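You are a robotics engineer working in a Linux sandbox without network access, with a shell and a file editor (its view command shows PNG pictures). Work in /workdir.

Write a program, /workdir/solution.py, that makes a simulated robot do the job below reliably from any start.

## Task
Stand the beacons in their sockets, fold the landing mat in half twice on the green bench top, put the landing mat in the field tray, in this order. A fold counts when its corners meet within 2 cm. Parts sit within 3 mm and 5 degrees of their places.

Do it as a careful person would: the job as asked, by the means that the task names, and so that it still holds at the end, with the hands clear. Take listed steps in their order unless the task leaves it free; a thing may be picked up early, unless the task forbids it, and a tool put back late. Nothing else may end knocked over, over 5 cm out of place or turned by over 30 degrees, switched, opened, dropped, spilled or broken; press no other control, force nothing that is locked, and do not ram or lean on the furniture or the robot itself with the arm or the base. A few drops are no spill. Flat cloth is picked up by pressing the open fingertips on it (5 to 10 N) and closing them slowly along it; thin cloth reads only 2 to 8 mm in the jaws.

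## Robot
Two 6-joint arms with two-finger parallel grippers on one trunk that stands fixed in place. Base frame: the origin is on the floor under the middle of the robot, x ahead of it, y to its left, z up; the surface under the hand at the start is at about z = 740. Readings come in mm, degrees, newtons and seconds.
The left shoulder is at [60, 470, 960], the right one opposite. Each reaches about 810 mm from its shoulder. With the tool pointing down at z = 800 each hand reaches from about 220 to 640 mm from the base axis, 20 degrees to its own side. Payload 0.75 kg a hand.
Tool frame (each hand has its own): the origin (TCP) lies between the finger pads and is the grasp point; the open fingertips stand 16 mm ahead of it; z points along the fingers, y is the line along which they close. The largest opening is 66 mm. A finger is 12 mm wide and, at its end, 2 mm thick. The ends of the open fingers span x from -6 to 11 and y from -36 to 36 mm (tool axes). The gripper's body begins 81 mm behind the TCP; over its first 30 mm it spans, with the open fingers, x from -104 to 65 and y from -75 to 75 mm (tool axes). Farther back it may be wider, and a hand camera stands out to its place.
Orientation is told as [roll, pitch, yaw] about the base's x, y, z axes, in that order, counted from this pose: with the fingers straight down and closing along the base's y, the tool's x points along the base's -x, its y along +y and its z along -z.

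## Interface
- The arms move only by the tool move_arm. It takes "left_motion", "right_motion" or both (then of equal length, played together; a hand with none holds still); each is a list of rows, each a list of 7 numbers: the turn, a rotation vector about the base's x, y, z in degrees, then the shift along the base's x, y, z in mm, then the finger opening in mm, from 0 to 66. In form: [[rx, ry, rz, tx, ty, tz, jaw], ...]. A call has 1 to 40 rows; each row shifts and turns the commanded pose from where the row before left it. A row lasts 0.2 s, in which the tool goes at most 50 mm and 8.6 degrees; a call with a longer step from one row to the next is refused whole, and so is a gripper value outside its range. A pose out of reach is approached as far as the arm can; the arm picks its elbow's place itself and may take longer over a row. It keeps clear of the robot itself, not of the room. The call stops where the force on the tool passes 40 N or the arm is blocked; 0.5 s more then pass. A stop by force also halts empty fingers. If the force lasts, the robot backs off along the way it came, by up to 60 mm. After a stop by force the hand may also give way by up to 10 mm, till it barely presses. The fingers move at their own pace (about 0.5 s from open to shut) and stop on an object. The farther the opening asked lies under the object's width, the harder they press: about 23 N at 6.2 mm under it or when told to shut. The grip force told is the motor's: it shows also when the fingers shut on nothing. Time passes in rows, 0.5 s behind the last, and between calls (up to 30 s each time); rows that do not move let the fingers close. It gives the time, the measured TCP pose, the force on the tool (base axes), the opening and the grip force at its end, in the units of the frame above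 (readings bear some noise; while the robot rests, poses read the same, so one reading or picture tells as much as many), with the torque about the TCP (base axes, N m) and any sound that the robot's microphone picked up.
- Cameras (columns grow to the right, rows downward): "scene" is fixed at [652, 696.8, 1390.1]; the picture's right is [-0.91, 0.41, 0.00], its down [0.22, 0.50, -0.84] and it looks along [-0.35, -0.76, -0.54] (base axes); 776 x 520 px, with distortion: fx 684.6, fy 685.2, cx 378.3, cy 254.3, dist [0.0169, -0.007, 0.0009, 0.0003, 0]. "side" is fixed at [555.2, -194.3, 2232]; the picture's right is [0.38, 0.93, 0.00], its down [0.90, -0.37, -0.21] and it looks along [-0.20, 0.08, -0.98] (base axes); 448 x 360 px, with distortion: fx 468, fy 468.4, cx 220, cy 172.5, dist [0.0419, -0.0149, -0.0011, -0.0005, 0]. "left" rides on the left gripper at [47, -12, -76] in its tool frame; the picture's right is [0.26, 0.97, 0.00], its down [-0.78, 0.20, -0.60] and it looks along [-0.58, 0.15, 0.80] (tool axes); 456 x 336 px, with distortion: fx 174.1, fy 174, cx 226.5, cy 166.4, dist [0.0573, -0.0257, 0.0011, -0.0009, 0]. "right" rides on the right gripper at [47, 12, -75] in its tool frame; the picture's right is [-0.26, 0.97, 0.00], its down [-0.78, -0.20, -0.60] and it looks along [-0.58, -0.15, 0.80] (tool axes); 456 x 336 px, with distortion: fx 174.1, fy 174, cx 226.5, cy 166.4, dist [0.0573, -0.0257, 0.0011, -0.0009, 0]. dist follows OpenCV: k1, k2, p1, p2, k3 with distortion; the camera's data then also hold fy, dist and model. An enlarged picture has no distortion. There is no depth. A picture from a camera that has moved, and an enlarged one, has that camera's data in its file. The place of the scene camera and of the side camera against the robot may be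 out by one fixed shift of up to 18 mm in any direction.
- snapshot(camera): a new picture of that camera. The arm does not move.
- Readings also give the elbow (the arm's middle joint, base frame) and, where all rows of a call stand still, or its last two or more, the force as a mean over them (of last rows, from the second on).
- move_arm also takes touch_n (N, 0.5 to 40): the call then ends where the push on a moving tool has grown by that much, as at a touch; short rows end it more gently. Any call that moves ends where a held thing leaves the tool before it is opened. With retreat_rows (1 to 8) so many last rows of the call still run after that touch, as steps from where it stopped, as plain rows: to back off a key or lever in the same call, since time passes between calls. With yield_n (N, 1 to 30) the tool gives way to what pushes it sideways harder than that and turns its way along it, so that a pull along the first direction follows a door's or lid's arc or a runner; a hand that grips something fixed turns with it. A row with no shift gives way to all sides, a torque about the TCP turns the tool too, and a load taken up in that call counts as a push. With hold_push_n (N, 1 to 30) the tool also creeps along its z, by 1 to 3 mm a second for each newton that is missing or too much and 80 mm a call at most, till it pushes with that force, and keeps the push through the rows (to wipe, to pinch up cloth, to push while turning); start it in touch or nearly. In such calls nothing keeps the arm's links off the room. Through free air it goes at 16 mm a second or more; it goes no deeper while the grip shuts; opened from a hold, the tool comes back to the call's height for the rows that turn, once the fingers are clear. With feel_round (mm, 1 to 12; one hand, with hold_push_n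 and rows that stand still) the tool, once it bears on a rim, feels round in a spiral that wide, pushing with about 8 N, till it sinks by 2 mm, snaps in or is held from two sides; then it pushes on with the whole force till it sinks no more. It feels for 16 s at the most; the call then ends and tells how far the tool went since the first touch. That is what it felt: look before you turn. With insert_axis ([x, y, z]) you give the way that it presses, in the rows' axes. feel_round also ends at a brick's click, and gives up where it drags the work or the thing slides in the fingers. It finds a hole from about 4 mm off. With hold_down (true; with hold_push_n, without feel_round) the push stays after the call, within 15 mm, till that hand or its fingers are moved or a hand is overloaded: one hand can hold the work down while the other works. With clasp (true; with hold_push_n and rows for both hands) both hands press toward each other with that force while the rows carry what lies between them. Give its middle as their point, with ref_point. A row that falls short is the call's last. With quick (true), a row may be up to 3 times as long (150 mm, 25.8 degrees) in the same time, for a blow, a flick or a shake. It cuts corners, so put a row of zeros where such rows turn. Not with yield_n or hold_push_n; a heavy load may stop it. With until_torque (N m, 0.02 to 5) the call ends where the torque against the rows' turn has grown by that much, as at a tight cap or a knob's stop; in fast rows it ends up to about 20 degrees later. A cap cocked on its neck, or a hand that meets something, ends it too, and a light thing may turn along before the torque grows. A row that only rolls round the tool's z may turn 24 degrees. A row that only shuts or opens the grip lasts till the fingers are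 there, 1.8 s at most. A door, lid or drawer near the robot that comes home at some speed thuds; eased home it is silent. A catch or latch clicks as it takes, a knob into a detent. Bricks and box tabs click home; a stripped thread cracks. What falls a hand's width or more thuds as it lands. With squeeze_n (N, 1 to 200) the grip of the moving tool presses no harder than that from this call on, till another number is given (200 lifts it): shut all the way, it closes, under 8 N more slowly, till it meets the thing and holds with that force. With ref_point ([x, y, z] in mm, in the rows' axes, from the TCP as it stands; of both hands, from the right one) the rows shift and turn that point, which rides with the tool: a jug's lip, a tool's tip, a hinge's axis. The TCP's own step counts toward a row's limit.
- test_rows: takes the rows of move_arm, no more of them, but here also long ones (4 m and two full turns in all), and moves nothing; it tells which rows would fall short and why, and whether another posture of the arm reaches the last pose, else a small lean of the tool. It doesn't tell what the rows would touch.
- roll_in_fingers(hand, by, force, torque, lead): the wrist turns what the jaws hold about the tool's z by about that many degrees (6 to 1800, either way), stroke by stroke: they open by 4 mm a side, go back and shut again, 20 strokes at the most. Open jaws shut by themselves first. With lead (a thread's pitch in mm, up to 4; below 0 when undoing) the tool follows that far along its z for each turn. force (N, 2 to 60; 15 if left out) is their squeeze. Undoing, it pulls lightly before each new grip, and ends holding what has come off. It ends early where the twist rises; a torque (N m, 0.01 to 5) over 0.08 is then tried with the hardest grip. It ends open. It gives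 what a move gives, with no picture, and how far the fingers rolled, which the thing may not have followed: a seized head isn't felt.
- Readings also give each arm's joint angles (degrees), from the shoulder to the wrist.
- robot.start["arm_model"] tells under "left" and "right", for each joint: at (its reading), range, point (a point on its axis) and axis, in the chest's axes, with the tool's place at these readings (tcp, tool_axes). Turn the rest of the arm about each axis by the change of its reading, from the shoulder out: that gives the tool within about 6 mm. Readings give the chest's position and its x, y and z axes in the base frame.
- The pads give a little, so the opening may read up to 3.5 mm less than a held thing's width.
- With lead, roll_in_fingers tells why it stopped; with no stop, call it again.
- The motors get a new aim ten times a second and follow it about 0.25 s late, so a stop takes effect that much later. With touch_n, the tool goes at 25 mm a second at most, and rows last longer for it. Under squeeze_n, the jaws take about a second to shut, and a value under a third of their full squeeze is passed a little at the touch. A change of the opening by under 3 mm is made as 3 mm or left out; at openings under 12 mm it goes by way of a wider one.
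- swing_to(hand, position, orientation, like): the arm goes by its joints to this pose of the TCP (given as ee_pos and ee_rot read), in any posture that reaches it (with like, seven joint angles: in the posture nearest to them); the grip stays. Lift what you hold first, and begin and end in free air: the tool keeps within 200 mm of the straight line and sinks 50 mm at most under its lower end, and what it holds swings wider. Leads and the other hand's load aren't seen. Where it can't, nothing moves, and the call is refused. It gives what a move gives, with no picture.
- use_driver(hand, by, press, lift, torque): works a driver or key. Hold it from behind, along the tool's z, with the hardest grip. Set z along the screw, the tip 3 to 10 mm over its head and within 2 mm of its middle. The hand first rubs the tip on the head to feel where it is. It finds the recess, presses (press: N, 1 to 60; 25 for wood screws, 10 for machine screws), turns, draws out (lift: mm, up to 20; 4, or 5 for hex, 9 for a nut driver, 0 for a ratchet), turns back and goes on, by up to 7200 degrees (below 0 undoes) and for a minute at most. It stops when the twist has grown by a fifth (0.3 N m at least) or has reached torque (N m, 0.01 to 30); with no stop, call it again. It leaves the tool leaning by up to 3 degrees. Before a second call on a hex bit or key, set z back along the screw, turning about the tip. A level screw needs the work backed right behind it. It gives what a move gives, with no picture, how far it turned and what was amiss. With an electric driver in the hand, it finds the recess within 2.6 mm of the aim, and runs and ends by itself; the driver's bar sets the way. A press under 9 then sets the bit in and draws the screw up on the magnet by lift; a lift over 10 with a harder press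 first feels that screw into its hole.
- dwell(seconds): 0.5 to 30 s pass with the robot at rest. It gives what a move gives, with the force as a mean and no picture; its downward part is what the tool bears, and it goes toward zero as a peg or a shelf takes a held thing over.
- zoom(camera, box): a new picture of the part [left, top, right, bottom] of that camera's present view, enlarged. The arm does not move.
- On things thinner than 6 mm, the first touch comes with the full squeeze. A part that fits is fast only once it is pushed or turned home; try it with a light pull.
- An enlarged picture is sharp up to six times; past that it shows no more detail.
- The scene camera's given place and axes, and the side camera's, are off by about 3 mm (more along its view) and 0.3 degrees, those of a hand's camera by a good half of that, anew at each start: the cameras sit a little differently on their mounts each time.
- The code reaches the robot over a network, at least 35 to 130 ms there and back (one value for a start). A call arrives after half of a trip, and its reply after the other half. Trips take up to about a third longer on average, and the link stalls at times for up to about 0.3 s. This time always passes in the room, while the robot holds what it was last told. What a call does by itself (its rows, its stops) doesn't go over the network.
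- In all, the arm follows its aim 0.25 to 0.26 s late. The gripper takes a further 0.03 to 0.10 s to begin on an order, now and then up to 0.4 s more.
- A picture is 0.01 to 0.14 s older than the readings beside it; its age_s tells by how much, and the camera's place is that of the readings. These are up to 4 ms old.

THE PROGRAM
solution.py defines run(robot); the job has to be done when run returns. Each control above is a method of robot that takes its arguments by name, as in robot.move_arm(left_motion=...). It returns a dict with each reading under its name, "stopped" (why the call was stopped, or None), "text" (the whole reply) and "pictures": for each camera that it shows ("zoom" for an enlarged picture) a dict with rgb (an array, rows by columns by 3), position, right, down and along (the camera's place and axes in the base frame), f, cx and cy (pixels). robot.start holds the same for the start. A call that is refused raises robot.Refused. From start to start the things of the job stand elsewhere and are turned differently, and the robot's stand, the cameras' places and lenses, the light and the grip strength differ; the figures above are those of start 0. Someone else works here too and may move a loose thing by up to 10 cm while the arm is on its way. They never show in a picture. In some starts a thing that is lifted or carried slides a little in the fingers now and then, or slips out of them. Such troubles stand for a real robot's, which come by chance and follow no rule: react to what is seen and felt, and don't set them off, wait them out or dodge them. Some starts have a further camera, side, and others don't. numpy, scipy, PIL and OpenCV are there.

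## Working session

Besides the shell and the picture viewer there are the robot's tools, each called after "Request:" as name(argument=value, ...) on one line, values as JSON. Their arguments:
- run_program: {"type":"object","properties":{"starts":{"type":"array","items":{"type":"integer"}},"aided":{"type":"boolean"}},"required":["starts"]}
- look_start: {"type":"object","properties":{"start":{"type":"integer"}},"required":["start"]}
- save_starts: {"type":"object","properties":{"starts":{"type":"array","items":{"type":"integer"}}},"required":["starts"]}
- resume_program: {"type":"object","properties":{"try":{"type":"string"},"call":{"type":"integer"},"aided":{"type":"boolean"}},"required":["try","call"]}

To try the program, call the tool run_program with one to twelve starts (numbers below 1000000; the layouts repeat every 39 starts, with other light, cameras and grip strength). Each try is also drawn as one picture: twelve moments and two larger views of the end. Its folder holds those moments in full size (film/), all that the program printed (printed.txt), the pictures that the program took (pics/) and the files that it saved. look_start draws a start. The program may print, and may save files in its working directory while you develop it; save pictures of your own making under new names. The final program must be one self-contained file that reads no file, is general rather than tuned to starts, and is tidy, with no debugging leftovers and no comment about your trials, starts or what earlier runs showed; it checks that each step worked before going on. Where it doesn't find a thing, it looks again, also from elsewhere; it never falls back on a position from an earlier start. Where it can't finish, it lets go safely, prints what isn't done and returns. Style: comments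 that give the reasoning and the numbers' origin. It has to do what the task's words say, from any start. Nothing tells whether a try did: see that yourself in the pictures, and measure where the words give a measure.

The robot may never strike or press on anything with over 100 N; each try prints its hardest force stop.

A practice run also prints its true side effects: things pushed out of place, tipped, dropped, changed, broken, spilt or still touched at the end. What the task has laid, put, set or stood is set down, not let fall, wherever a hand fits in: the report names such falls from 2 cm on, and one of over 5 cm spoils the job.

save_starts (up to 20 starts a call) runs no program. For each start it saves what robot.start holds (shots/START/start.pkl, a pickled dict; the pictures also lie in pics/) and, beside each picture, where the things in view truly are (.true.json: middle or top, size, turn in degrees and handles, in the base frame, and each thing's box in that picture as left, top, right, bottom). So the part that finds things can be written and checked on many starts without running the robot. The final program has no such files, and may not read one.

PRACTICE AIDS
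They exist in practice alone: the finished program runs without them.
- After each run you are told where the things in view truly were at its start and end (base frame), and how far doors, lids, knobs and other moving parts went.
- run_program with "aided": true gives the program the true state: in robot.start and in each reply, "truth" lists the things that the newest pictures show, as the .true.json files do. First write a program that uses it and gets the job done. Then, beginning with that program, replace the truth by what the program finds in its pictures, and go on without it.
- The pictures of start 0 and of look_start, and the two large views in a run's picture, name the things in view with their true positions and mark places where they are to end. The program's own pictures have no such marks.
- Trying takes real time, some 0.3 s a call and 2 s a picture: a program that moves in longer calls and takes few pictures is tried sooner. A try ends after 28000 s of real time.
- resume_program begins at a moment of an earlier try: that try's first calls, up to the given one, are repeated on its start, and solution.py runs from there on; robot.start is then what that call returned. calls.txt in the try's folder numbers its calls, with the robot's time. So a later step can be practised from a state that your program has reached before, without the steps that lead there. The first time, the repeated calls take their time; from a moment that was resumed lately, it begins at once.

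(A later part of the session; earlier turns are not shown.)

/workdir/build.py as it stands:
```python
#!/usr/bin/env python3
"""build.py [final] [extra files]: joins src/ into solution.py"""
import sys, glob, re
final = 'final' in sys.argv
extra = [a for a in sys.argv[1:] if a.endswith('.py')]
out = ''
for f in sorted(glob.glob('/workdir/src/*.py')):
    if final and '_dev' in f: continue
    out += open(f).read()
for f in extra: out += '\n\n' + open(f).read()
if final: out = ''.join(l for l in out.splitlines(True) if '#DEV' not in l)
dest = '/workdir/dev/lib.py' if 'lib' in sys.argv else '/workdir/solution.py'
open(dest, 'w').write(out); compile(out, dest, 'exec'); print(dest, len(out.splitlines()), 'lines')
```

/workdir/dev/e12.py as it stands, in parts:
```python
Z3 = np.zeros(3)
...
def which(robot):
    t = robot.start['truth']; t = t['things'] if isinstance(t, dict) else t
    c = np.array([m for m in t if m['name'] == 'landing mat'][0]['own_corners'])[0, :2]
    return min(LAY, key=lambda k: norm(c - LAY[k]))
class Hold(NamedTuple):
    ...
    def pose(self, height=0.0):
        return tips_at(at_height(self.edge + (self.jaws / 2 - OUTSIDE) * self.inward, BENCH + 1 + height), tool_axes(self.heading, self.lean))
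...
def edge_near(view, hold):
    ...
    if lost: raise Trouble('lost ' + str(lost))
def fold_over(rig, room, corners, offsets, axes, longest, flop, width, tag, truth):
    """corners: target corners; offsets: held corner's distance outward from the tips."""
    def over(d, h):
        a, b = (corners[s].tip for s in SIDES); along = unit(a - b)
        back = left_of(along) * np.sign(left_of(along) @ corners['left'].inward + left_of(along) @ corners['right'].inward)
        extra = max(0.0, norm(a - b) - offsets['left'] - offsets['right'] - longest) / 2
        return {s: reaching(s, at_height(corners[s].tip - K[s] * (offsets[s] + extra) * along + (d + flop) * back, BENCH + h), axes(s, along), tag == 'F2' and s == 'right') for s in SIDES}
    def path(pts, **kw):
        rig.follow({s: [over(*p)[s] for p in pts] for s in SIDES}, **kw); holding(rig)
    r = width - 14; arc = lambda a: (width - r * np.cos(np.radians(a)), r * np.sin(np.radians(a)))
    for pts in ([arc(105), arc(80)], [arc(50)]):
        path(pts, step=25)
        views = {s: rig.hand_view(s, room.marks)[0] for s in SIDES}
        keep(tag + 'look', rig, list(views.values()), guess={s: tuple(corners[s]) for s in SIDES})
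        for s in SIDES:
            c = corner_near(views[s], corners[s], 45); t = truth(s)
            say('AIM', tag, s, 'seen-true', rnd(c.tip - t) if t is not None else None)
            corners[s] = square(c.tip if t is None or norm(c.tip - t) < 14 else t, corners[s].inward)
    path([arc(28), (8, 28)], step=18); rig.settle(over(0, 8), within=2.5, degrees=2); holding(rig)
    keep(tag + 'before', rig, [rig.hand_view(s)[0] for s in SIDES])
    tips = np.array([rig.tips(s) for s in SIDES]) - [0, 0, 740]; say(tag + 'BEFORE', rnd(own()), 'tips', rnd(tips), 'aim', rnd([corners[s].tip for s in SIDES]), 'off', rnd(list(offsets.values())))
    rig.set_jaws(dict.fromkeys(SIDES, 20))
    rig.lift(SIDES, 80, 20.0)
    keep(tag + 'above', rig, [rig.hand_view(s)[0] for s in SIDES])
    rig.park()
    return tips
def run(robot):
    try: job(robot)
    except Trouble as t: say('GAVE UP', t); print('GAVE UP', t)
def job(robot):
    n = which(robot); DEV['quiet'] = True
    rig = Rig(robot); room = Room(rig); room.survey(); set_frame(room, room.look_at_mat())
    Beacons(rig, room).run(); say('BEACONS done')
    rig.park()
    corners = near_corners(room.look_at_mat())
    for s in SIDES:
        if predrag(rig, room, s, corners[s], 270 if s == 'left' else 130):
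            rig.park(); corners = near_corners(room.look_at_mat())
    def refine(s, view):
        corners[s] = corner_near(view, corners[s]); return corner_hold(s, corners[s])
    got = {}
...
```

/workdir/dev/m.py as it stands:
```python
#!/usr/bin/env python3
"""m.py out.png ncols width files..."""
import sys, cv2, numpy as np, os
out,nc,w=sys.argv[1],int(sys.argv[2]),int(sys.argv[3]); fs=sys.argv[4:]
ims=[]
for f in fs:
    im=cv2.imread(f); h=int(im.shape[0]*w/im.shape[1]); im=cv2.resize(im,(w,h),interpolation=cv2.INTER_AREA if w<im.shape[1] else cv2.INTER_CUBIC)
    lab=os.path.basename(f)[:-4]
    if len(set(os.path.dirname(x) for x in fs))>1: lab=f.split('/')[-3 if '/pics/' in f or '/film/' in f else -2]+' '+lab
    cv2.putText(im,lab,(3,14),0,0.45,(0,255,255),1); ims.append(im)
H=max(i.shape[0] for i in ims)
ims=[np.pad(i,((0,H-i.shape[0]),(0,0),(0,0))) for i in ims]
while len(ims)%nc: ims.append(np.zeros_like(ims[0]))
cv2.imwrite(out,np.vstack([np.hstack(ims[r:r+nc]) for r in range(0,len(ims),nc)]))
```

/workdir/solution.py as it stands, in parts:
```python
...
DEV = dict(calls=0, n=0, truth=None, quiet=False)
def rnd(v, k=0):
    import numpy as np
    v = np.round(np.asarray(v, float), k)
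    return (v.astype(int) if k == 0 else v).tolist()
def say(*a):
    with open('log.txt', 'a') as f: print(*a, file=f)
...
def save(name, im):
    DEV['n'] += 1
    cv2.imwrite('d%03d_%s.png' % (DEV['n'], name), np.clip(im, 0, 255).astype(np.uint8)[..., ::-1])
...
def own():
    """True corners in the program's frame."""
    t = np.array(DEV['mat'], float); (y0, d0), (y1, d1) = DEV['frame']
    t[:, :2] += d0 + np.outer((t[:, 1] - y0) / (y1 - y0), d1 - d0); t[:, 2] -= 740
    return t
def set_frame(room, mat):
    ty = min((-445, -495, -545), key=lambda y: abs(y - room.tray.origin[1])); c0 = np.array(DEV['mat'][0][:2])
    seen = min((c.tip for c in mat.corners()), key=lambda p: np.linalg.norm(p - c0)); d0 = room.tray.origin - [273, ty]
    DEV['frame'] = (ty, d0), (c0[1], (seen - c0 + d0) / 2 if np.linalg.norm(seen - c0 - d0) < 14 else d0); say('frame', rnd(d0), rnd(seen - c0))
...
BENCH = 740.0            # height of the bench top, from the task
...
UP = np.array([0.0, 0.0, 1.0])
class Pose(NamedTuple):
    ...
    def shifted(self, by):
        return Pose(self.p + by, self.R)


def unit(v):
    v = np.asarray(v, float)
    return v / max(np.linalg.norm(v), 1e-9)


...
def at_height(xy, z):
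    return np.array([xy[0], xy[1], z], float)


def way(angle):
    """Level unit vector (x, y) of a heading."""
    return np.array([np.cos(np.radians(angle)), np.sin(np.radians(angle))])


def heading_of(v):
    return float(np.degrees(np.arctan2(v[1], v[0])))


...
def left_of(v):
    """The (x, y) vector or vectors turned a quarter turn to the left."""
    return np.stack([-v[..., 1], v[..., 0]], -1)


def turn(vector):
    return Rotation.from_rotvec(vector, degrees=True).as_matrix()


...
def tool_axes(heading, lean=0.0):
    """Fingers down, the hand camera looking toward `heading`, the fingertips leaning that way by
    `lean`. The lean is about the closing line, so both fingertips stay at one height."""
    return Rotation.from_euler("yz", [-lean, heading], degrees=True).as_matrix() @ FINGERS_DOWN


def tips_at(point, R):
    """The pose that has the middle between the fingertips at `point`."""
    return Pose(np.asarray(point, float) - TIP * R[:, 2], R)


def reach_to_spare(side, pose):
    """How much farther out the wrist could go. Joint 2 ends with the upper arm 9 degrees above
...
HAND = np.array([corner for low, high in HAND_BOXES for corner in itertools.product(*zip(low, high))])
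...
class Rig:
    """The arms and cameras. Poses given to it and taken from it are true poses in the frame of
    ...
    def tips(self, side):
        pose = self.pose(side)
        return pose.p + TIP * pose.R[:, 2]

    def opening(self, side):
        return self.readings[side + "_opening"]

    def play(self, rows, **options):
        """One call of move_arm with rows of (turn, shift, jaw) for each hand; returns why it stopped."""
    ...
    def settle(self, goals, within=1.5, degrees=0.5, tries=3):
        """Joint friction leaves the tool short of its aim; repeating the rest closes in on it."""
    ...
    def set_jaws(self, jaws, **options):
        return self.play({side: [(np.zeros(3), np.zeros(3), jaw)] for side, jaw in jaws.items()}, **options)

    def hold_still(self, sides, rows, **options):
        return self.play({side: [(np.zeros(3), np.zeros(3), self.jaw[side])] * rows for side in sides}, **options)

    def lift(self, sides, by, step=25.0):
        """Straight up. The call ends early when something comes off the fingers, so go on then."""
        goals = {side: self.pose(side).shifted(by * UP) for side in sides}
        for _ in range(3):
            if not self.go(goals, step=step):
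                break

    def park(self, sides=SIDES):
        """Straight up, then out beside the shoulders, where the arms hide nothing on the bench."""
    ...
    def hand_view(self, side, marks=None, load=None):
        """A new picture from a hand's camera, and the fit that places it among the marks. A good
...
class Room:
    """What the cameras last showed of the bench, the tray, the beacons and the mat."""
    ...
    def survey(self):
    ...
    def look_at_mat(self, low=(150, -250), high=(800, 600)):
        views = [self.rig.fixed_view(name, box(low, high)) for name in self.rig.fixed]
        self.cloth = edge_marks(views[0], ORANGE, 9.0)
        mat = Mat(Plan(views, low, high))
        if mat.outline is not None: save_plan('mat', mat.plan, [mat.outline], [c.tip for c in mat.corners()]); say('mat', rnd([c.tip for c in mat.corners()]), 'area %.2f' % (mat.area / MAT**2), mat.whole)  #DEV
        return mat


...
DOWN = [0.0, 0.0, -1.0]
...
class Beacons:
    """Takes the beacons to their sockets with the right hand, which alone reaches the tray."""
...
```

View /workdir/view/a.png

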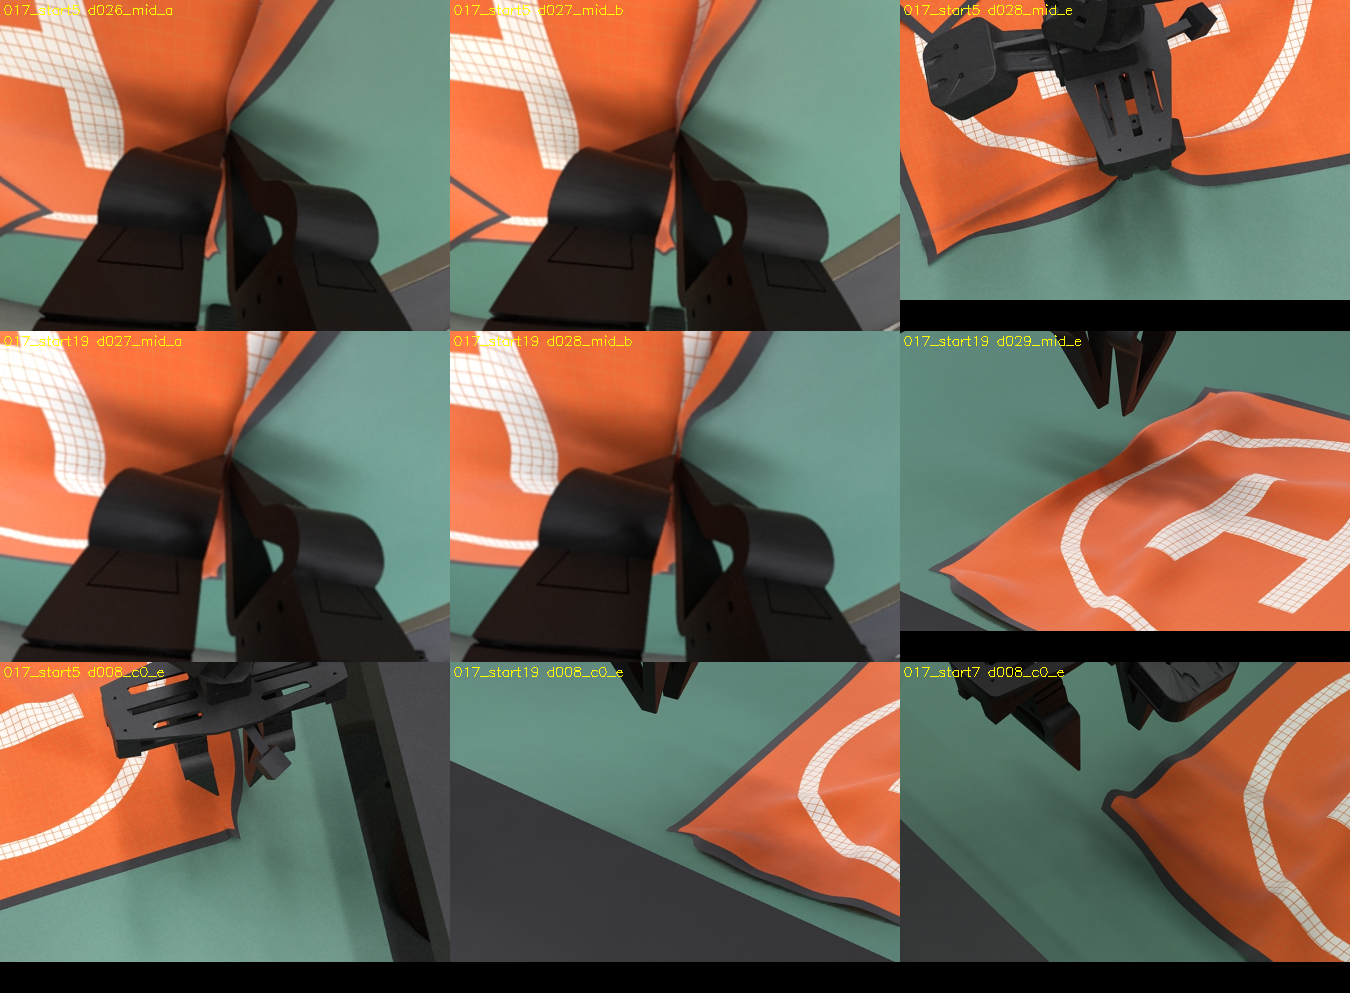

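```bash
cd /workdir && python3 - <<'EOF'
s=open('dev/e12.py').read()
head=s[:s.index("def fold_over(")]
open('dev/h.py','w').write(head+'''def run(robot):
    try: job(robot)
    except Trouble as t: say('GAVE UP', t); print('GAVE UP', t)
''')
EOF
cat > dev/e13.py <<'EOF'
STARTS = [2, 13, 20, 18, 38, 0, 4, 5, 8, 10, 17, 31]
COMBOS = [(th, mode, D) for D in (28, 48) for mode in ('slow', 'saw', 'fast') for th in (27, 34, 42, 52)]
def scoop_pose(edge, inward, theta, jaws, beyond, height):
    a = at_height(inward, 0); along = left_of(inward); along = along * np.sign(along[0])
    R = turn((90 - theta) * np.cross(-UP, a)) @ tool_axes(heading_of(along))
    upper = R[:, 1] * np.sign(R[2, 1])
    return tips_at(at_height(edge + beyond * inward, BENCH + height) + (jaws / 2 + 2) * upper, R), upper
def scoop(rig, room, s, edge, inward, theta, mode, D, tag):
    P = lambda beyond, h: {s: scoop_pose(edge, inward, theta, 66, beyond, h)[0]}
    a = at_height(inward, 0); lateral = np.cross(UP, a); upper = scoop_pose(edge, inward, theta, 66, 0, 0)[1]
    rig.go(P(-30, 130), step=48.0, jaws={s: 66}, squeeze_n=20); rig.go(P(-20, 60))
    edge = edge_near(rig.hand_view(s, room.marks)[0], Hold(edge, inward, 0)).edge
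    rig.go(P(-14, 25)); rig.hand_view(s, room.marks); rig.settle(P(-12, 12), within=2.0, degrees=1.0, tries=2)
    rig.hold_still([s], 10, hold_push_n=4, hold_down=True, insert_axis=DOWN)
    low = rig.tips(s) - 35 * upper; say('  low tip', rnd([(low[:2] - edge) @ inward, low[2] - BENCH], 1))
    go = D - (low[:2] - edge) @ inward; v0 = rig.hand_view(s)[0]
    if mode == 'fast': rig.play({s: [(Z3, a * go, 66)]}, quick=True)
    else:
        n = int(go / 3.0); rig.play({s: [(Z3, a * go / n + (lateral * 12 * (-1)**(k // 2) if mode == 'saw' else 0), 66) for k in range(1, n + 1)]}, hold_push_n=4, insert_axis=DOWN)
    low = rig.tips(s) - 35 * upper; went = (low[:2] - edge) @ inward
    v1 = rig.hand_view(s)[0]
    drop = np.clip((97 * np.sin(np.radians(theta)) - 40 * np.cos(np.radians(theta)) - 7) / np.cos(np.radians(theta)), 0, 31)
    shift = -drop * upper + 2 * UP
    rig.play({s: [(Z3, shift / 3, j) for j in (44, 22, 0)] + [(Z3, Z3, 0)]})
    rig.lift([s], 25, 12.0); o = rig.opening(s); v2 = rig.hand_view(s)[0]
    save('sc_%s_%d_%s_%d' % (tag, theta, mode, D), np.hstack([v0.rgb, v1.rgb, v2.rgb]))
    say('SCOOP', tag, theta, mode, D, 'went', rnd(went), 'z', rnd(low[2] - BENCH), 'o', o)
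    rig.go({s: rig.pose(s).shifted(-15 * UP - 10 * a)}); rig.set_jaws({s: 25}); rig.go({s: rig.pose(s).shifted(-40 * a + 20 * UP)}, step=15.0); rig.lift([s], 70)
def job(robot):
    k = STARTS.index(which(robot)); DEV['quiet'] = True
    rig = Rig(robot); room = Room(rig); room.survey(); set_frame(room, room.look_at_mat())
    try: Beacons(rig, room).run(); say('BEACONS done')
    except Trouble as t: say('BEACONS FAILED', t)
    rig.park(); room.look_at_mat(); t = own()[:, :2]
    e = unit(t[3] - t[0]); e1 = left_of(unit(t[1] - t[0]))
    for j, (s, edge, inward, tag) in enumerate([('right', t[1] + 25 * e, left_of(e), 'c1'), ('left', t[0] + 330 * e, -left_of(e), 'c3'), ('left', t[0] + 70 * e, -left_of(e), 'c0'), ('left', t[0] + 200 * e, -left_of(e), 'mid')]):
        theta, mode, D = COMBOS[(2 * k + (0, 0, 1, 7)[j] + 5 * (j == 0)) % 24]
        if s == 'right' and edge[0] < 265: continue
        scoop(rig, room, s, edge, inward, theta, mode, D, tag)
        rig.park(); room.look_at_mat()
EOF
./build.py dev/h.py dev/e13.py && python3 - <<'EOF'
exec(open('/workdir/solution.py').read())
for s,inw in (('left',way(-80)),('right',way(100))):
  for th in (27,52):
    P,u=scoop_pose(np.array([400,350. if s=='left' else 0]),inw,th,66,0,0); print(rnd(P.p),rnd(P.R[:,2],2),rnd(u,2),rnd((P.p+HAND@P.R.T)[:,2].min()),rnd(reach_to_spare(s,P)))
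EOF
```

```text
/workdir/solution.py 1316 lines
[400, 348, 778] [0.15, -0.88, -0.45] [0.08, -0.45, 0.89] 748 161
[403, 333, 774] [0.11, -0.61, -0.79] [0.14, -0.78, 0.62] 791 221
[400, 2, 778] [-0.15, 0.88, -0.45] [-0.08, 0.45, 0.89] 748 79
[397, 17, 774] [-0.11, 0.61, -0.79] [-0.14, 0.78, 0.62] 791 76
```

Request:
run_program(starts=[2,13,20,18,38,0,4,5,8,10,17,31], aided=true)

```text
start 2: the program ran to its end; ended at 202 s after 192 calls; force stops 1, the hardest at 40 N; side effects: none; picture: runs/019_start2/film.png
truly, at the start (base frame, mm): landing beacon middle [331.0, -243.0, 769.0], turned 90.0 degrees; landing beacon middle [415.0, -256.0, 769.0], turned 14.0 degrees; landing beacon middle [470.0, -159.0, 769.0], turned 15.0 degrees; landing mat middle [445.0, 72.0, 746.0], its own corners [[263.0, 219.0, 740.0], [279.0, -117.0, 753.0], [573.0, 75.0, 741.0], [623.0, 231.0, 740.0]], 80% lying open; green bench top top [548.0, -120.0, 740.0], turned -90.0 degrees; field tray top [426.0, -445.0, 744.0], turned -90.0 degrees; field tray middle [399.0, -445.0, 754.0], turned -90.0 degrees
truly, at the end (base frame, mm): landing beacon middle [272.0, -519.0, 773.0], turned 91.0 degrees; landing beacon middle [272.0, -447.0, 773.0], turned 15.0 degrees; landing beacon middle [272.0, -375.0, 773.0], turned 14.0 degrees; landing mat middle [445.0, 69.0, 746.0], its own corners [[278.0, 232.0, 740.0], [280.0, -122.0, 757.0], [576.0, 70.0, 741.0], [621.0, 216.0, 740.0]], 81% lying open; green bench top top [548.0, -120.0, 740.0], turned -90.0 degrees; field tray top [424.0, -446.0, 744.0], turned -90.0 degrees; field tray middle [397.0, -446.0, 754.0], turned -90.0 degrees

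start 13: the program ran to its end; ended at 231 s after 220 calls; force stops 2, the hardest at 48 N; side effects: none; picture: runs/019_start13/film.png
truly, at the start (base frame, mm): landing beacon middle [292.0, -180.0, 769.0], turned -70.0 degrees; landing beacon middle [579.0, -245.0, 769.0], turned -143.0 degrees; landing beacon middle [560.0, -151.0, 769.0], turned 153.0 degrees; landing mat middle [435.0, 163.0, 746.0], its own corners [[211.0, 231.0, 740.0], [354.0, -75.0, 753.0], [552.0, 215.0, 741.0], [539.0, 379.0, 740.0]], 82% lying open; green bench top top [548.0, -120.0, 740.0], turned -90.0 degrees; field tray top [426.0, -445.0, 744.0], turned -90.0 degrees; field tray middle [399.0, -445.0, 754.0], turned -90.0 degrees
truly, at the end (base frame, mm): landing beacon middle [285.0, -521.0, 773.0], turned -74.0 degrees; landing beacon middle [284.0, -448.0, 773.0], turned -139.0 degrees; landing beacon middle [284.0, -377.0, 773.0], turned 165.0 degrees; landing mat middle [430.0, 166.0, 744.0], its own corners [[196.0, 231.0, 740.0], [365.0, -72.0, 754.0], [554.0, 222.0, 741.0], [517.0, 377.0, 744.0]], 84% lying open; green bench top top [548.0, -120.0, 740.0], turned -90.0 degrees; field tray top [437.0, -448.0, 744.0], turned -90.0 degrees; field tray middle [410.0, -448.0, 754.0], turned -90.0 degrees
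Trying again: the beacon is not in the fingers

start 20: the program ran to its end; ended at 202 s after 198 calls; force stops 2, the hardest at 40 N; side effects: none; picture: runs/019_start20/film.png
truly, at the start (base frame, mm): landing beacon middle [581.0, -246.0, 769.0], turned 111.0 degrees; landing beacon middle [480.0, -294.0, 769.0], turned 92.0 degrees; landing beacon middle [421.0, -218.0, 769.0], turned 106.0 degrees; landing mat middle [477.0, 102.0, 746.0], its own corners [[311.0, 267.0, 740.0], [294.0, -69.0, 752.0], [604.0, 93.0, 741.0], [670.0, 243.0, 740.0]], 82% lying open; green bench top top [548.0, -170.0, 740.0], turned -90.0 degrees; field tray top [426.0, -495.0, 744.0], turned -90.0 degrees; field tray middle [399.0, -495.0, 754.0], turned -90.0 degrees
truly, at the end (base frame, mm): landing beacon middle [273.0, -421.0, 773.0], turned 113.0 degrees; landing beacon middle [273.0, -565.0, 773.0], turned 93.0 degrees; landing beacon middle [273.0, -493.0, 773.0], turned 107.0 degrees; landing mat middle [476.0, 99.0, 746.0], its own corners [[307.0, 254.0, 740.0], [298.0, -76.0, 752.0], [604.0, 93.0, 741.0], [656.0, 262.0, 740.0]], 80% lying open; green bench top top [548.0, -170.0, 740.0], turned -90.0 degrees; field tray top [426.0, -493.0, 744.0], turned -90.0 degrees; field tray middle [399.0, -493.0, 754.0], turned -90.0 degrees

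start 18: the program ran to its end; ended at 184 s after 177 calls; force stops 0; side effects: none; picture: runs/019_start18/film.png
truly, at the start (base frame, mm): landing beacon middle [400.0, -185.0, 769.0], turned 49.0 degrees; landing beacon middle [471.0, -207.0, 769.0], turned -140.0 degrees; landing beacon middle [638.0, -199.0, 769.0], turned 74.0 degrees; landing mat middle [429.0, 180.0, 746.0], its own corners [[315.0, 384.0, 740.0], [204.0, 67.0, 753.0], [548.0, 135.0, 741.0], [653.0, 262.0, 740.0]], 81% lying open; green bench top top [548.0, -120.0, 740.0], turned -90.0 degrees; field tray top [426.0, -445.0, 744.0], turned -90.0 degrees; field tray middle [399.0, -445.0, 754.0], turned -90.0 degrees
truly, at the end (base frame, mm): landing beacon middle [276.0, -514.0, 773.0], turned 46.0 degrees; landing beacon middle [277.0, -443.0, 773.0], turned -138.0 degrees; landing beacon middle [277.0, -370.0, 773.0], turned 58.0 degrees; landing mat middle [431.0, 179.0, 747.0], its own corners [[353.0, 389.0, 749.0], [205.0, 69.0, 753.0], [550.0, 134.0, 741.0], [640.0, 283.0, 740.0]], 77% lying open; green bench top top [548.0, -120.0, 740.0], turned -90.0 degrees; field tray top [429.0, -444.0, 744.0], turned -90.0 degrees; field tray middle [402.0, -443.0, 754.0], turned -90.0 degrees

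start 38: the program ran to its end; ended at 483 s after 418 calls; force stops 4, the hardest at 57 N; side effects: none; picture: runs/019_start38/film.png
truly, at the start (base frame, mm): landing beacon middle [330.0, -351.0, 769.0], turned -96.0 degrees; landing beacon middle [505.0, -340.0, 769.0], turned -62.0 degrees; landing beacon middle [472.0, -124.0, 769.0], turned 8.0 degrees; landing mat middle [395.0, 24.0, 746.0], its own corners [[238.0, 198.0, 740.0], [202.0, -137.0, 752.0], [521.0, 8.0, 741.0], [595.0, 154.0, 740.0]], 81% lying open; green bench top top [548.0, -220.0, 740.0], turned -90.0 degrees; field tray top [426.0, -545.0, 744.0], turned -90.0 degrees; field tray middle [399.0, -545.0, 754.0], turned -90.0 degrees; pencil middle [735.0, 634.0, 829.0], turned -25.0 degrees; pen middle [740.0, 604.0, 815.0], turned 33.0 degrees; red spares box lid flap middle [398.0, 865.0, 741.0], turned to 0.0 degrees (shut 90.0, open 0.0); pen middle [764.0, 592.0, 815.0], turned 95.0 degrees; marker pen middle [764.0, 637.0, 811.0], turned 21.0 degrees; pen pot middle [763.0, 621.0, 789.0], turned -86.0 degrees; pencil middle [792.0, 607.0, 829.0], turned 154.0 degrees; pen middle [787.0, 636.0, 815.0], turned -148.0 degrees
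truly, at the end (base frame, mm): landing beacon middle [259.0, -624.0, 773.0], turned 163.0 degrees; landing beacon middle [262.0, -553.0, 773.0], turned -65.0 degrees; landing beacon middle [266.0, -480.0, 773.0], turned 10.0 degrees; landing mat middle [393.0, 29.0, 745.0], its own corners [[249.0, 214.0, 755.0], [203.0, -139.0, 753.0], [521.0, 10.0, 741.0], [578.0, 182.0, 740.0]], 82% lying open; green bench top top [548.0, -220.0, 740.0], turned -90.0 degrees; field tray top [415.0, -559.0, 744.0], turned -93.0 degrees; field tray middle [388.0, -558.0, 754.0], turned -93.0 degrees; red spares box lid flap middle [398.0, 865.0, 741.0], turned to 0.0 degrees (shut 90.0, open 0.0)
truly, parts that move: red spares box lid flap turns from 90 (shut) to 0 (open) degrees: 0 at the start, 0 to 0 on the way, 0 at the end
Trying again: the beacon is not in the fingers

start 0: the program ran to its end; ended at 322 s after 290 calls; force stops 3, the hardest at 50 N; side effects: none; picture: runs/019_start0/film.png
truly, at the start (base frame, mm): landing beacon middle [463.0, -194.0, 769.0], turned 178.0 degrees; landing beacon middle [345.0, -174.0, 769.0], turned -137.0 degrees; landing beacon middle [533.0, -145.0, 769.0], turned -57.0 degrees; landing mat middle [437.0, 200.0, 746.0], its own corners [[235.0, 317.0, 740.0], [302.0, -12.0, 751.0], [563.0, 222.0, 741.0], [589.0, 385.0, 740.0]], 82% lying open; green bench top top [548.0, -120.0, 740.0], turned -90.0 degrees; field tray top [426.0, -445.0, 744.0], turned -90.0 degrees; field tray middle [399.0, -445.0, 754.0], turned -90.0 degrees
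truly, at the end (base frame, mm): landing beacon middle [290.0, -458.0, 773.0], turned -180.0 degrees; landing beacon middle [291.0, -530.0, 773.0], turned -134.0 degrees; landing beacon middle [288.0, -386.0, 773.0], turned -86.0 degrees; landing mat middle [434.0, 195.0, 745.0], its own corners [[239.0, 333.0, 740.0], [313.0, -9.0, 743.0], [570.0, 211.0, 741.0], [574.0, 388.0, 740.0]], 81% lying open; green bench top top [548.0, -120.0, 740.0], turned -90.0 degrees; field tray top [443.0, -455.0, 744.0], turned -89.0 degrees; field tray middle [416.0, -456.0, 754.0], turned -89.0 degrees

start 4: the program ran to its end; ended at 231 s after 206 calls; force stops 1, the hardest at 40 N; side effects: none; picture: runs/019_start4/film.png
truly, at the start (base frame, mm): landing beacon middle [278.0, -213.0, 769.0], turned -107.0 degrees; landing beacon middle [379.0, -223.0, 769.0], turned 135.0 degrees; landing beacon middle [469.0, -201.0, 769.0], turned -175.0 degrees; landing mat middle [437.0, 97.0, 746.0], its own corners [[242.0, 228.0, 740.0], [289.0, -107.0, 751.0], [562.0, 111.0, 741.0], [599.0, 272.0, 740.0]], 82% lying open; green bench top top [548.0, -170.0, 740.0], turned -90.0 degrees; field tray top [426.0, -495.0, 744.0], turned -90.0 degrees; field tray middle [399.0, -495.0, 754.0], turned -90.0 degrees
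truly, at the end (base frame, mm): landing beacon middle [271.0, -567.0, 773.0], turned -105.0 degrees; landing beacon middle [271.0, -495.0, 773.0], turned 137.0 degrees; landing beacon middle [271.0, -422.0, 773.0], turned -174.0 degrees; landing mat middle [439.0, 97.0, 746.0], its own corners [[254.0, 245.0, 740.0], [295.0, -109.0, 753.0], [571.0, 111.0, 741.0], [583.0, 269.0, 742.0]], 80% lying open; green bench top top [548.0, -170.0, 740.0], turned -90.0 degrees; field tray top [424.0, -494.0, 744.0], turned -90.0 degrees; field tray middle [397.0, -494.0, 754.0], turned -90.0 degrees

start 5: the program ran to its end; ended at 319 s after 264 calls; force stops 0; side effects: none; picture: runs/019_start5/film.png
truly, at the start (base frame, mm): landing beacon middle [367.0, -181.0, 769.0], turned -42.0 degrees; landing beacon middle [456.0, -305.0, 769.0], turned -67.0 degrees; landing beacon middle [582.0, -232.0, 769.0], turned 104.0 degrees; landing mat middle [465.0, 95.0, 746.0], its own corners [[283.0, 242.0, 740.0], [300.0, -95.0, 753.0], [592.0, 98.0, 741.0], [642.0, 254.0, 740.0]], 82% lying open; green bench top top [548.0, -170.0, 740.0], turned -90.0 degrees; field tray top [426.0, -495.0, 744.0], turned -90.0 degrees; field tray middle [399.0, -495.0, 754.0], turned -90.0 degrees
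truly, at the end (base frame, mm): landing beacon middle [272.0, -558.0, 773.0], turned -41.0 degrees; landing beacon middle [273.0, -487.0, 773.0], turned -81.0 degrees; landing beacon middle [274.0, -415.0, 773.0], turned 103.0 degrees; landing mat middle [462.0, 94.0, 746.0], its own corners [[283.0, 244.0, 740.0], [311.0, -96.0, 760.0], [601.0, 98.0, 741.0], [617.0, 252.0, 740.0]], 78% lying open; green bench top top [548.0, -170.0, 740.0], turned -90.0 degrees; field tray top [426.0, -488.0, 744.0], turned -91.0 degrees; field tray middle [399.0, -488.0, 754.0], turned -91.0 degrees
Trying again: the beacon is no longer where it stood
Trying again: the beacon is no longer where it stood

start 8: the program ran to its end; ended at 307 s after 234 calls; force stops 1, the hardest at 40 N; side effects: none; picture: runs/019_start8/film.png
truly, at the start (base frame, mm): landing beacon middle [452.0, -133.0, 769.0], turned 43.0 degrees; landing beacon middle [564.0, -270.0, 769.0], turned -85.0 degrees; landing beacon middle [298.0, -267.0, 769.0], turned 37.0 degrees; landing mat middle [443.0, 89.0, 746.0], its own corners [[257.0, 231.0, 740.0], [283.0, -105.0, 752.0], [570.0, 95.0, 741.0], [616.0, 253.0, 740.0]], 82% lying open; green bench top top [548.0, -120.0, 740.0], turned -90.0 degrees; field tray top [426.0, -445.0, 744.0], turned -90.0 degrees; field tray middle [399.0, -445.0, 754.0], turned -90.0 degrees
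truly, at the end (base frame, mm): landing beacon middle [303.0, -370.0, 773.0], turned 44.0 degrees; landing beacon middle [300.0, -442.0, 773.0], turned -87.0 degrees; landing beacon middle [297.0, -514.0, 773.0], turned 29.0 degrees; landing mat middle [440.0, 86.0, 747.0], its own corners [[258.0, 213.0, 740.0], [296.0, -93.0, 747.0], [578.0, 89.0, 741.0], [590.0, 224.0, 740.0]], 76% lying open; green bench top top [548.0, -120.0, 740.0], turned -90.0 degrees; field tray top [453.0, -447.0, 744.0], turned -92.0 degrees; field tray middle [426.0, -446.0, 754.0], turned -92.0 degrees

start 10: the program ran to its end; ended at 232 s after 215 calls; force stops 0; side effects: none; picture: runs/019_start10/film.png
truly, at the start (base frame, mm): landing beacon middle [255.0, -115.0, 769.0], turned 94.0 degrees; landing beacon middle [442.0, -183.0, 769.0], turned -176.0 degrees; landing beacon middle [318.0, -227.0, 769.0], turned -79.0 degrees; landing mat middle [477.0, 141.0, 746.0], its own corners [[345.0, 335.0, 740.0], [264.0, 8.0, 752.0], [601.0, 107.0, 741.0], [693.0, 244.0, 740.0]], 82% lying open; green bench top top [548.0, -120.0, 740.0], turned -90.0 degrees; field tray top [426.0, -445.0, 744.0], turned -90.0 degrees; field tray middle [399.0, -445.0, 754.0], turned -90.0 degrees
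truly, at the end (base frame, mm): landing beacon middle [271.0, -380.0, 773.0], turned 97.0 degrees; landing beacon middle [272.0, -451.0, 773.0], turned -175.0 degrees; landing beacon middle [273.0, -524.0, 773.0], turned -78.0 degrees; landing mat middle [460.0, 124.0, 745.0], its own corners [[324.0, 315.0, 740.0], [286.0, 38.0, 753.0], [596.0, 91.0, 741.0], [644.0, 270.0, 740.0]], 79% lying open; green bench top top [548.0, -120.0, 740.0], turned -90.0 degrees; field tray top [425.0, -450.0, 744.0], turned -89.0 degrees; field tray middle [398.0, -450.0, 754.0], turned -89.0 degrees

start 17: the program ran to its end; ended at 251 s after 222 calls; force stops 1, the hardest at 40 N; side effects: none; picture: runs/019_start17/film.png
truly, at the start (base frame, mm): landing beacon middle [424.0, -99.0, 769.0], turned 54.0 degrees; landing beacon middle [465.0, -223.0, 769.0], turned 15.0 degrees; landing beacon middle [271.0, -117.0, 769.0], turned -71.0 degrees; landing mat middle [494.0, 101.0, 746.0], its own corners [[324.0, 262.0, 740.0], [314.0, -74.0, 753.0], [621.0, 95.0, 741.0], [683.0, 245.0, 740.0]], 81% lying open; green bench top top [548.0, -120.0, 740.0], turned -90.0 degrees; field tray top [426.0, -445.0, 744.0], turned -90.0 degrees; field tray middle [399.0, -445.0, 754.0], turned -90.0 degrees
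truly, at the end (base frame, mm): landing beacon middle [275.0, -382.0, 773.0], turned 54.0 degrees; landing beacon middle [278.0, -526.0, 773.0], turned 16.0 degrees; landing beacon middle [277.0, -453.0, 773.0], turned -74.0 degrees; landing mat middle [491.0, 99.0, 745.0], its own corners [[326.0, 274.0, 740.0], [316.0, -79.0, 752.0], [622.0, 88.0, 741.0], [675.0, 249.0, 740.0]], 82% lying open; green bench top top [548.0, -120.0, 740.0], turned -90.0 degrees; field tray top [429.0, -450.0, 744.0], turned -89.0 degrees; field tray middle [402.0, -451.0, 754.0], turned -89.0 degrees

start 31: the program ran to its end; ended at 201 s after 193 calls; force stops 0; side effects: none; picture: runs/019_start31/film.png
truly, at the start (base frame, mm): landing beacon middle [471.0, -223.0, 769.0], turned -65.0 degrees; landing beacon middle [469.0, -142.0, 769.0], turned 3.0 degrees; landing beacon middle [273.0, -230.0, 769.0], turned 86.0 degrees; landing mat middle [482.0, 142.0, 746.0], its own corners [[259.0, 214.0, 740.0], [394.0, -94.0, 752.0], [600.0, 190.0, 741.0], [590.0, 355.0, 740.0]], 82% lying open; green bench top top [548.0, -120.0, 740.0], turned -90.0 degrees; field tray top [426.0, -445.0, 744.0], turned -90.0 degrees; field tray middle [399.0, -445.0, 754.0], turned -90.0 degrees
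truly, at the end (base frame, mm): landing beacon middle [276.0, -443.0, 773.0], turned -35.0 degrees; landing beacon middle [276.0, -371.0, 773.0], turned 3.0 degrees; landing beacon middle [276.0, -515.0, 773.0], turned 85.0 degrees; landing mat middle [480.0, 135.0, 745.0], its own corners [[252.0, 211.0, 740.0], [409.0, -98.0, 754.0], [606.0, 189.0, 741.0], [576.0, 330.0, 740.0]], 81% lying open; green bench top top [548.0, -120.0, 740.0], turned -90.0 degrees; field tray top [428.0, -444.0, 744.0], turned -90.0 degrees; field tray middle [401.0, -444.0, 754.0], turned -90.0 degrees
```

```bash
cd /workdir; grep -H "^SCOOP" runs/019_start*/log.txt | sed 's/runs.019_start//; s/.log.txt:SCOOP//' | sort -k3,3n -k4,4 | awk '{printf "%s | ", $0; if (NR%2==0) print ""}'; echo; for s in 13 38 0 5 8; do echo "== $s"; grep "^TAKE\|^SEAT\|SEATED\|TROUBLE\|FALLEN\|^tray\|BEACONS\|force\|blocked" runs/019_start$s/log.txt | cut -c1-210 | sed 's/ [0-9]* t=\([0-9]*\) r /t\1 /' | tr '\n' ';' | cut -c1-2200; echo; done
```

```text
17 c3 27 fast 48 went 11 z 61 o 0.0 | 38 c3 27 fast 28 went 28 z -18 o 0.0 | 
20 c3 27 saw 28 went -9 z 55 o 0.0 | 8 c3 27 saw 48 went 36 z -16 o 1.7 | 
2 c3 27 slow 28 went 17 z 4 o 0.0 | 4 c3 27 slow 48 went 41 z 2 o 1.8 | 
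13 mid 34 fast 28 went 6 z 6 o 1.8 | 17 c0 34 fast 48 went -8 z 1 o 0.0 | 
20 c1 34 fast 28 went -4 z 6 o 1.5 | 38 c0 34 fast 28 went 28 z 3 o 1.6 | 
5 mid 34 fast 48 went 45 z 4 o 0.0 | 8 c1 34 fast 48 went 40 z 2 o 1.5 | 
0 mid 34 saw 48 went 40 z 0 o 0.0 | 2 c1 34 saw 28 went 27 z 4 o 1.7 | 
20 c0 34 saw 28 went 22 z 4 o 0.0 | 31 mid 34 saw 28 went 30 z 2 o 0.0 | 
4 c1 34 saw 48 went 46 z 4 o 1.8 | 8 c0 34 saw 48 went 47 z 2 o 0.0 | 
10 mid 34 slow 28 went 13 z 4 o 1.9 | 17 c1 34 slow 28 went 25 z 1 o 1.8 | 
18 mid 34 slow 48 went 33 z 2 o 1.8 | 2 c0 34 slow 28 went 15 z 3 o 0.0 | 
4 c0 34 slow 48 went 0 z 3 o 0.0 | 0 c3 42 fast 28 went -5 z 1 o 0.0 | 
31 c3 42 fast 48 went 46 z 5 o 1.6 | 10 c3 42 saw 48 went -45 z 65 o 0.0 | 
18 c3 42 saw 28 went -13 z 44 o 0.0 | 13 c3 42 slow 28 went 22 z 4 o 1.8 | 
5 c3 42 slow 48 went 17 z -11 o 1.7 | 0 c0 52 fast 28 went -14 z 0 o 0.0 | 
10 c1 52 fast 48 went 45 z 0 o 0.0 | 20 mid 52 fast 28 went 7 z 4 o 0.0 | 
31 c0 52 fast 48 went 48 z 5 o 0.0 | 8 mid 52 fast 48 went 0 z 4 o 0.0 | 
10 c0 52 saw 48 went 39 z 5 o 0.0 | 13 c1 52 saw 28 went 19 z 5 o 1.5 | 
18 c0 52 saw 28 went 24 z 3 o 0.0 | 2 mid 52 saw 28 went 25 z 4 o 0.0 | 
4 mid 52 saw 48 went 42 z 3 o 1.8 | 5 c1 52 saw 48 went 47 z 5 o 1.7 | 
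0 c1 52 slow 48 went 44 z -2 o 1.6 | 13 c0 52 slow 28 went -8 z 6 o 0.0 | 
17 mid 52 slow 28 went 22 z 1 o 0.0 | 31 c1 52 slow 28 went 20 z 2 o 1.6 | 
38 mid 52 slow 48 went 40 z 4 o 0.0 | 5 c0 52 slow 48 went 44 z 5 o 0.0 | 

== 13
tray side [271.5, -451.1] -0.2;TAKE [289, -184, 740] 0 0;SEAT [271.2, -523.1, 744.0];  SEATED? [1.4, -0.9, 0.9];tray side [273.1, -451.7] 0.0;TAKE [579, -250, 740] 0 0;SEAT [273.1, -451.7, 744.0];  SEATED? [0.1, -0.2, 15.8];  SEATED? [-2.3, -1.7, 2.3];tray side [281.5, -455.0] 0.3;TAKE [560, -155, 740] 0 5;SEAT [281.0, -383.0, 744.0];TROUBLE the beacon is not in the fingers;tray side [281.4, -455.0] 0.3;TAKE [457, -259, 740] 0 0;SEAT [281.0, -383.0, 744.0];  SEATED? [1.1, -0.2, -0.1];tray side [282.1, -455.0] 0.2;BEACONS done;  TEXT 13 rows: left joints allow a turn about the tool's z of: [90.0, -60.0] / stops so far: 1, the hardest at 48 N / stopped in row 5 (left hand): the force on the tool passed its limit at 48 N (the readings ; 188 t=199 l [277.0,256.3,780.2] [-37.8,0.4,25.3] F[-3,4,10] o65.1 g0 hold_push_n stopped in row 5 (left hand): the force on the tool passed its limit at 48 N (the readings are from after the  ; 209 t=220 l [398.6,314.3,783.6] [-56.6,-0.1,25.0] F[4,-3,-1] o65.1 g0 quick stopped in row 1 (left hand): the force on the tool passed its limit at 40 N (the readings are from after the  ;

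== 38
tray side [271.7, -549.9] -0.1;TAKE [330, -352, 740] 0 0;SEAT [271.6, -621.9, 744.0];TROUBLE the beacon is not in the fingers;tray side [271.7, -549.8] -0.1;TAKE [326, -360, 740] 0 0;SEAT [271.5, -621.8, 744.0];  SEATED? [2.1, -1.1, 15.4];  SEATED? [-0.0, -0.3, 0.7];tray side [272.6, -546.9] -0.7;TAKE [506, -342, 740] 0 0;SEAT [272.6, -546.9, 744.0];  SEATED? [2.7, -0.5, 16.5];  SEATED? [13.7, -7.3, 0.8];tray side [283.6, -553.8] 0.2;TAKE [282, -634, 744] 30 0;FALLEN [289, -632, 762] [-0.19, 0.98] False;t131 [287.2,-637.4,778.5] [0.6,-1.4,-41.0] F[2,-2,5] o51.7 g0  stopped in row 4 (right hand): the force on the tool passed its limit at 45 N (the readings are from after the ;tray side [274.9, -558.3] -0.1;TAKE [443, -342, 740] 0 0;SEAT [274.8, -630.3, 744.0];  SEATED? [0.5, -1.0, 0.2];tray side [274.9, -558.3] -0.1;TAKE [474, -124, 740] 0 0;SEAT [275.0, -486.3, 744.0];  SEATED? [5.2, -0.9, 17.2];  SEATED? [0.8, 1.8, 1.4];tray side [275.2, -556.2] -0.4;TAKE [270, -635, 744] 30 0;FALLEN [280, -635, 762] [-0.13, 0.99] False;t240 [277.8,-639.0,792.2] [0.2,-1.1,-40.0] F[-1,1,7] o51.8 g0  stopped in row 4 (right hand): the force on the tool passed its limit at 57 N (the readings are from after the ;tray side [268.6, -561.8] -0.6;TAKE [431, -351, 740] 0 0;SEAT [267.9, -633.8, 744.0];  SEATED? [1.9, -2.5, 15.7];  SEATED? [0.2, 0.2, 0.1];tray side [264.8, -557.1] -1.6;TAKE [265, -637, 744] 30 0;FALLEN [269, -636, 762] [-0.16, 0.99] False;t317 [266.7,-640.1,792.5] [0.1,-0.7,-44.9] F[2,-1,7] o51.8 g0  stopped in row 4 (right hand): the force on the tool passed its limit at 44 N (the readings are from after the ;tray side [260.2, -563.1] -1.9;TAKE [419, -356, 740] 0 0;SEAT [257.8, -635.1, 744.0];t351 [260.9,-637.5,812.8] [-0.9,-1.2,-2.2] F[0,1,-1] o31.9 g33  stopped in row 3 (right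 hand): the force on the tool passed its limit at 40 N (the readings are from after the ;  SEATED? [3.2, -2.6, 14.1];  SEATED? [3.8, -3.1, 14.0];  SEATED? [0.7, 0.9, -1.8];tray side [261.2, -556.9] -2.8;BEACONS done;

== 0
tray side [270.1, -443.2] -0.0;TAKE [341, -171, 740] 0 0;SEAT [270.1, -515.2, 744.0];  SEATED? [0.2, -0.8, 0.8];tray side [270.2, -443.2] -0.0;TAKE [461, -190, 740] 0 0;SEAT [270.2, -443.2, 744.0];  SEATED? [5.6, 0.1, 16.3];  SEATED? [-4.2, 0.3, 2.2];tray side [275.7, -442.0] -0.2;TAKE [530, -141, 740] 0 0;TAKE [467, -130, 736] 0 0;SEAT [276.0, -370.0, 744.0];  SEATED? [6.9, 2.8, 15.9];  SEATED? [1.4, -5.6, 2.7];tray side [286.4, -445.1] -0.7;TAKE [272, -373, 744] -30 0;FALLEN [282, -381, 762] [-0.63, 0.78] False;t161 [282.9,-382.2,774.5] [1.2,-0.9,-30.4] F[0,-2,4] o52.1 g0  stopped in row 4 (right hand): the force on the tool passed its limit at 50 N (the readings are from after the ;tray side [282.7, -455.6] 1.4;TAKE [446, -243, 740] 0 0;SEAT [280.9, -383.6, 744.0];  SEATED? [2.7, 1.0, 15.4];  SEATED? [-0.2, 0.0, 2.1];tray side [286.5, -456.4] 1.1;BEACONS done; 238 t=270 l [561.6,386.5,778.1] [-47.6,0.1,11.7] F[2,-1,0] o66.0 g0 quick stopped in row 1 (left hand): the force on the tool passed its limit at 40 N (the readings are from after the  ; 258 t=288 l [300.1,344.7,773.9] [-37.6,0.4,12.2] F[-2,-1,4] o65.7 g0 quick stopped in row 1 (left hand): the force on the tool passed its limit at 47 N (the readings are from after the  ;

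== 5
tray side [273.0, -502.9] 0.0;TAKE [458, -313, 740] 0 0;TROUBLE the beacon is no longer where it stood;tray side [273.0, -502.9] 0.0;TAKE [370, -189, 740] 0 0;SEAT [273.1, -574.9, 744.0];  SEATED? [2.7, -1.2, 15.9];  SEATED? [0.7, 0.0, -0.1];tray side [272.8, -502.4] -0.0;TAKE [540, -267, 740] 15 0;TROUBLE the beacon is no longer where it stood;tray side [272.8, -502.4] -0.1;TAKE [541, -269, 740] 15 0;SEAT [272.8, -502.4, 744.0];  SEATED? [4.7, -0.2, 16.4];  SEATED? [4.1, -0.2, 15.9];  SEATED? [3.0, 3.1, 1.8];tray side [275.2, -484.7] -2.4;TAKE [586, -240, 740] 0 0;SEAT [278.2, -412.7, 744.0];  SEATED? [3.8, 1.2, 16.4];  SEATED? [-1.6, -0.4, 1.3];tray side [273.6, -494.5] -0.7;BEACONS done;

== 8
tray side [272.8, -439.2] -0.0;TAKE [298, -258, 740] 0 0;SEAT [272.8, -511.2, 744.0];  SEATED? [4.2, -0.9, 16.1];  SEATED? [3.9, 0.6, 15.5];  SEATED? [6.9, -1.3, 0.2];tray side [286.4, -437.2] -0.1;TAKE [567, -261, 740] 0 0;SEAT [286.4, -437.2, 744.0];  SEATED? [3.4, 1.0, 16.4];  SEATED? [-1.1, -1.1, 1.5];tray side [289.9, -441.5] 0.2;TAKE [454, -122, 740] 0 0;SEAT [289.7, -369.5, 744.0];  SEATED? [3.5, 0.6, 16.3];  SEATED? [3.6, 4.5, 16.5];  SEATED? [9.9, 3.4, 1.5];tray side [300.1, -435.8] -2.0;BEACONS done; 223 t=297 l [461.6,236.0,778.2] [-38.7,0.6,4.5] F[6,-6,1] o65.0 g0 quick stopped in row 1 (left hand): the force on the tool passed its limit at 40 N (the readings are from after the  ;
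```

```bash
cd /workdir && rm -f view/a.png; python3 dev/m.py view/a.png 2 720 runs/019_start4/d*sc_c3* runs/019_start2/d*sc_c3* runs/019_start10/d*sc_mid* runs/019_start18/d*sc_mid* runs/019_start13/d*sc_c3* runs/019_start2/d*sc_c0* runs/019_start17/d*sc_c1* runs/019_start38/d*sc_c0* runs/019_start8/d*sc_c0* runs/019_start5/d*sc_c0* runs/019_start0/d*sc_mid* runs/019_start31/d*sc_c3*
```

```text
(no output)
```

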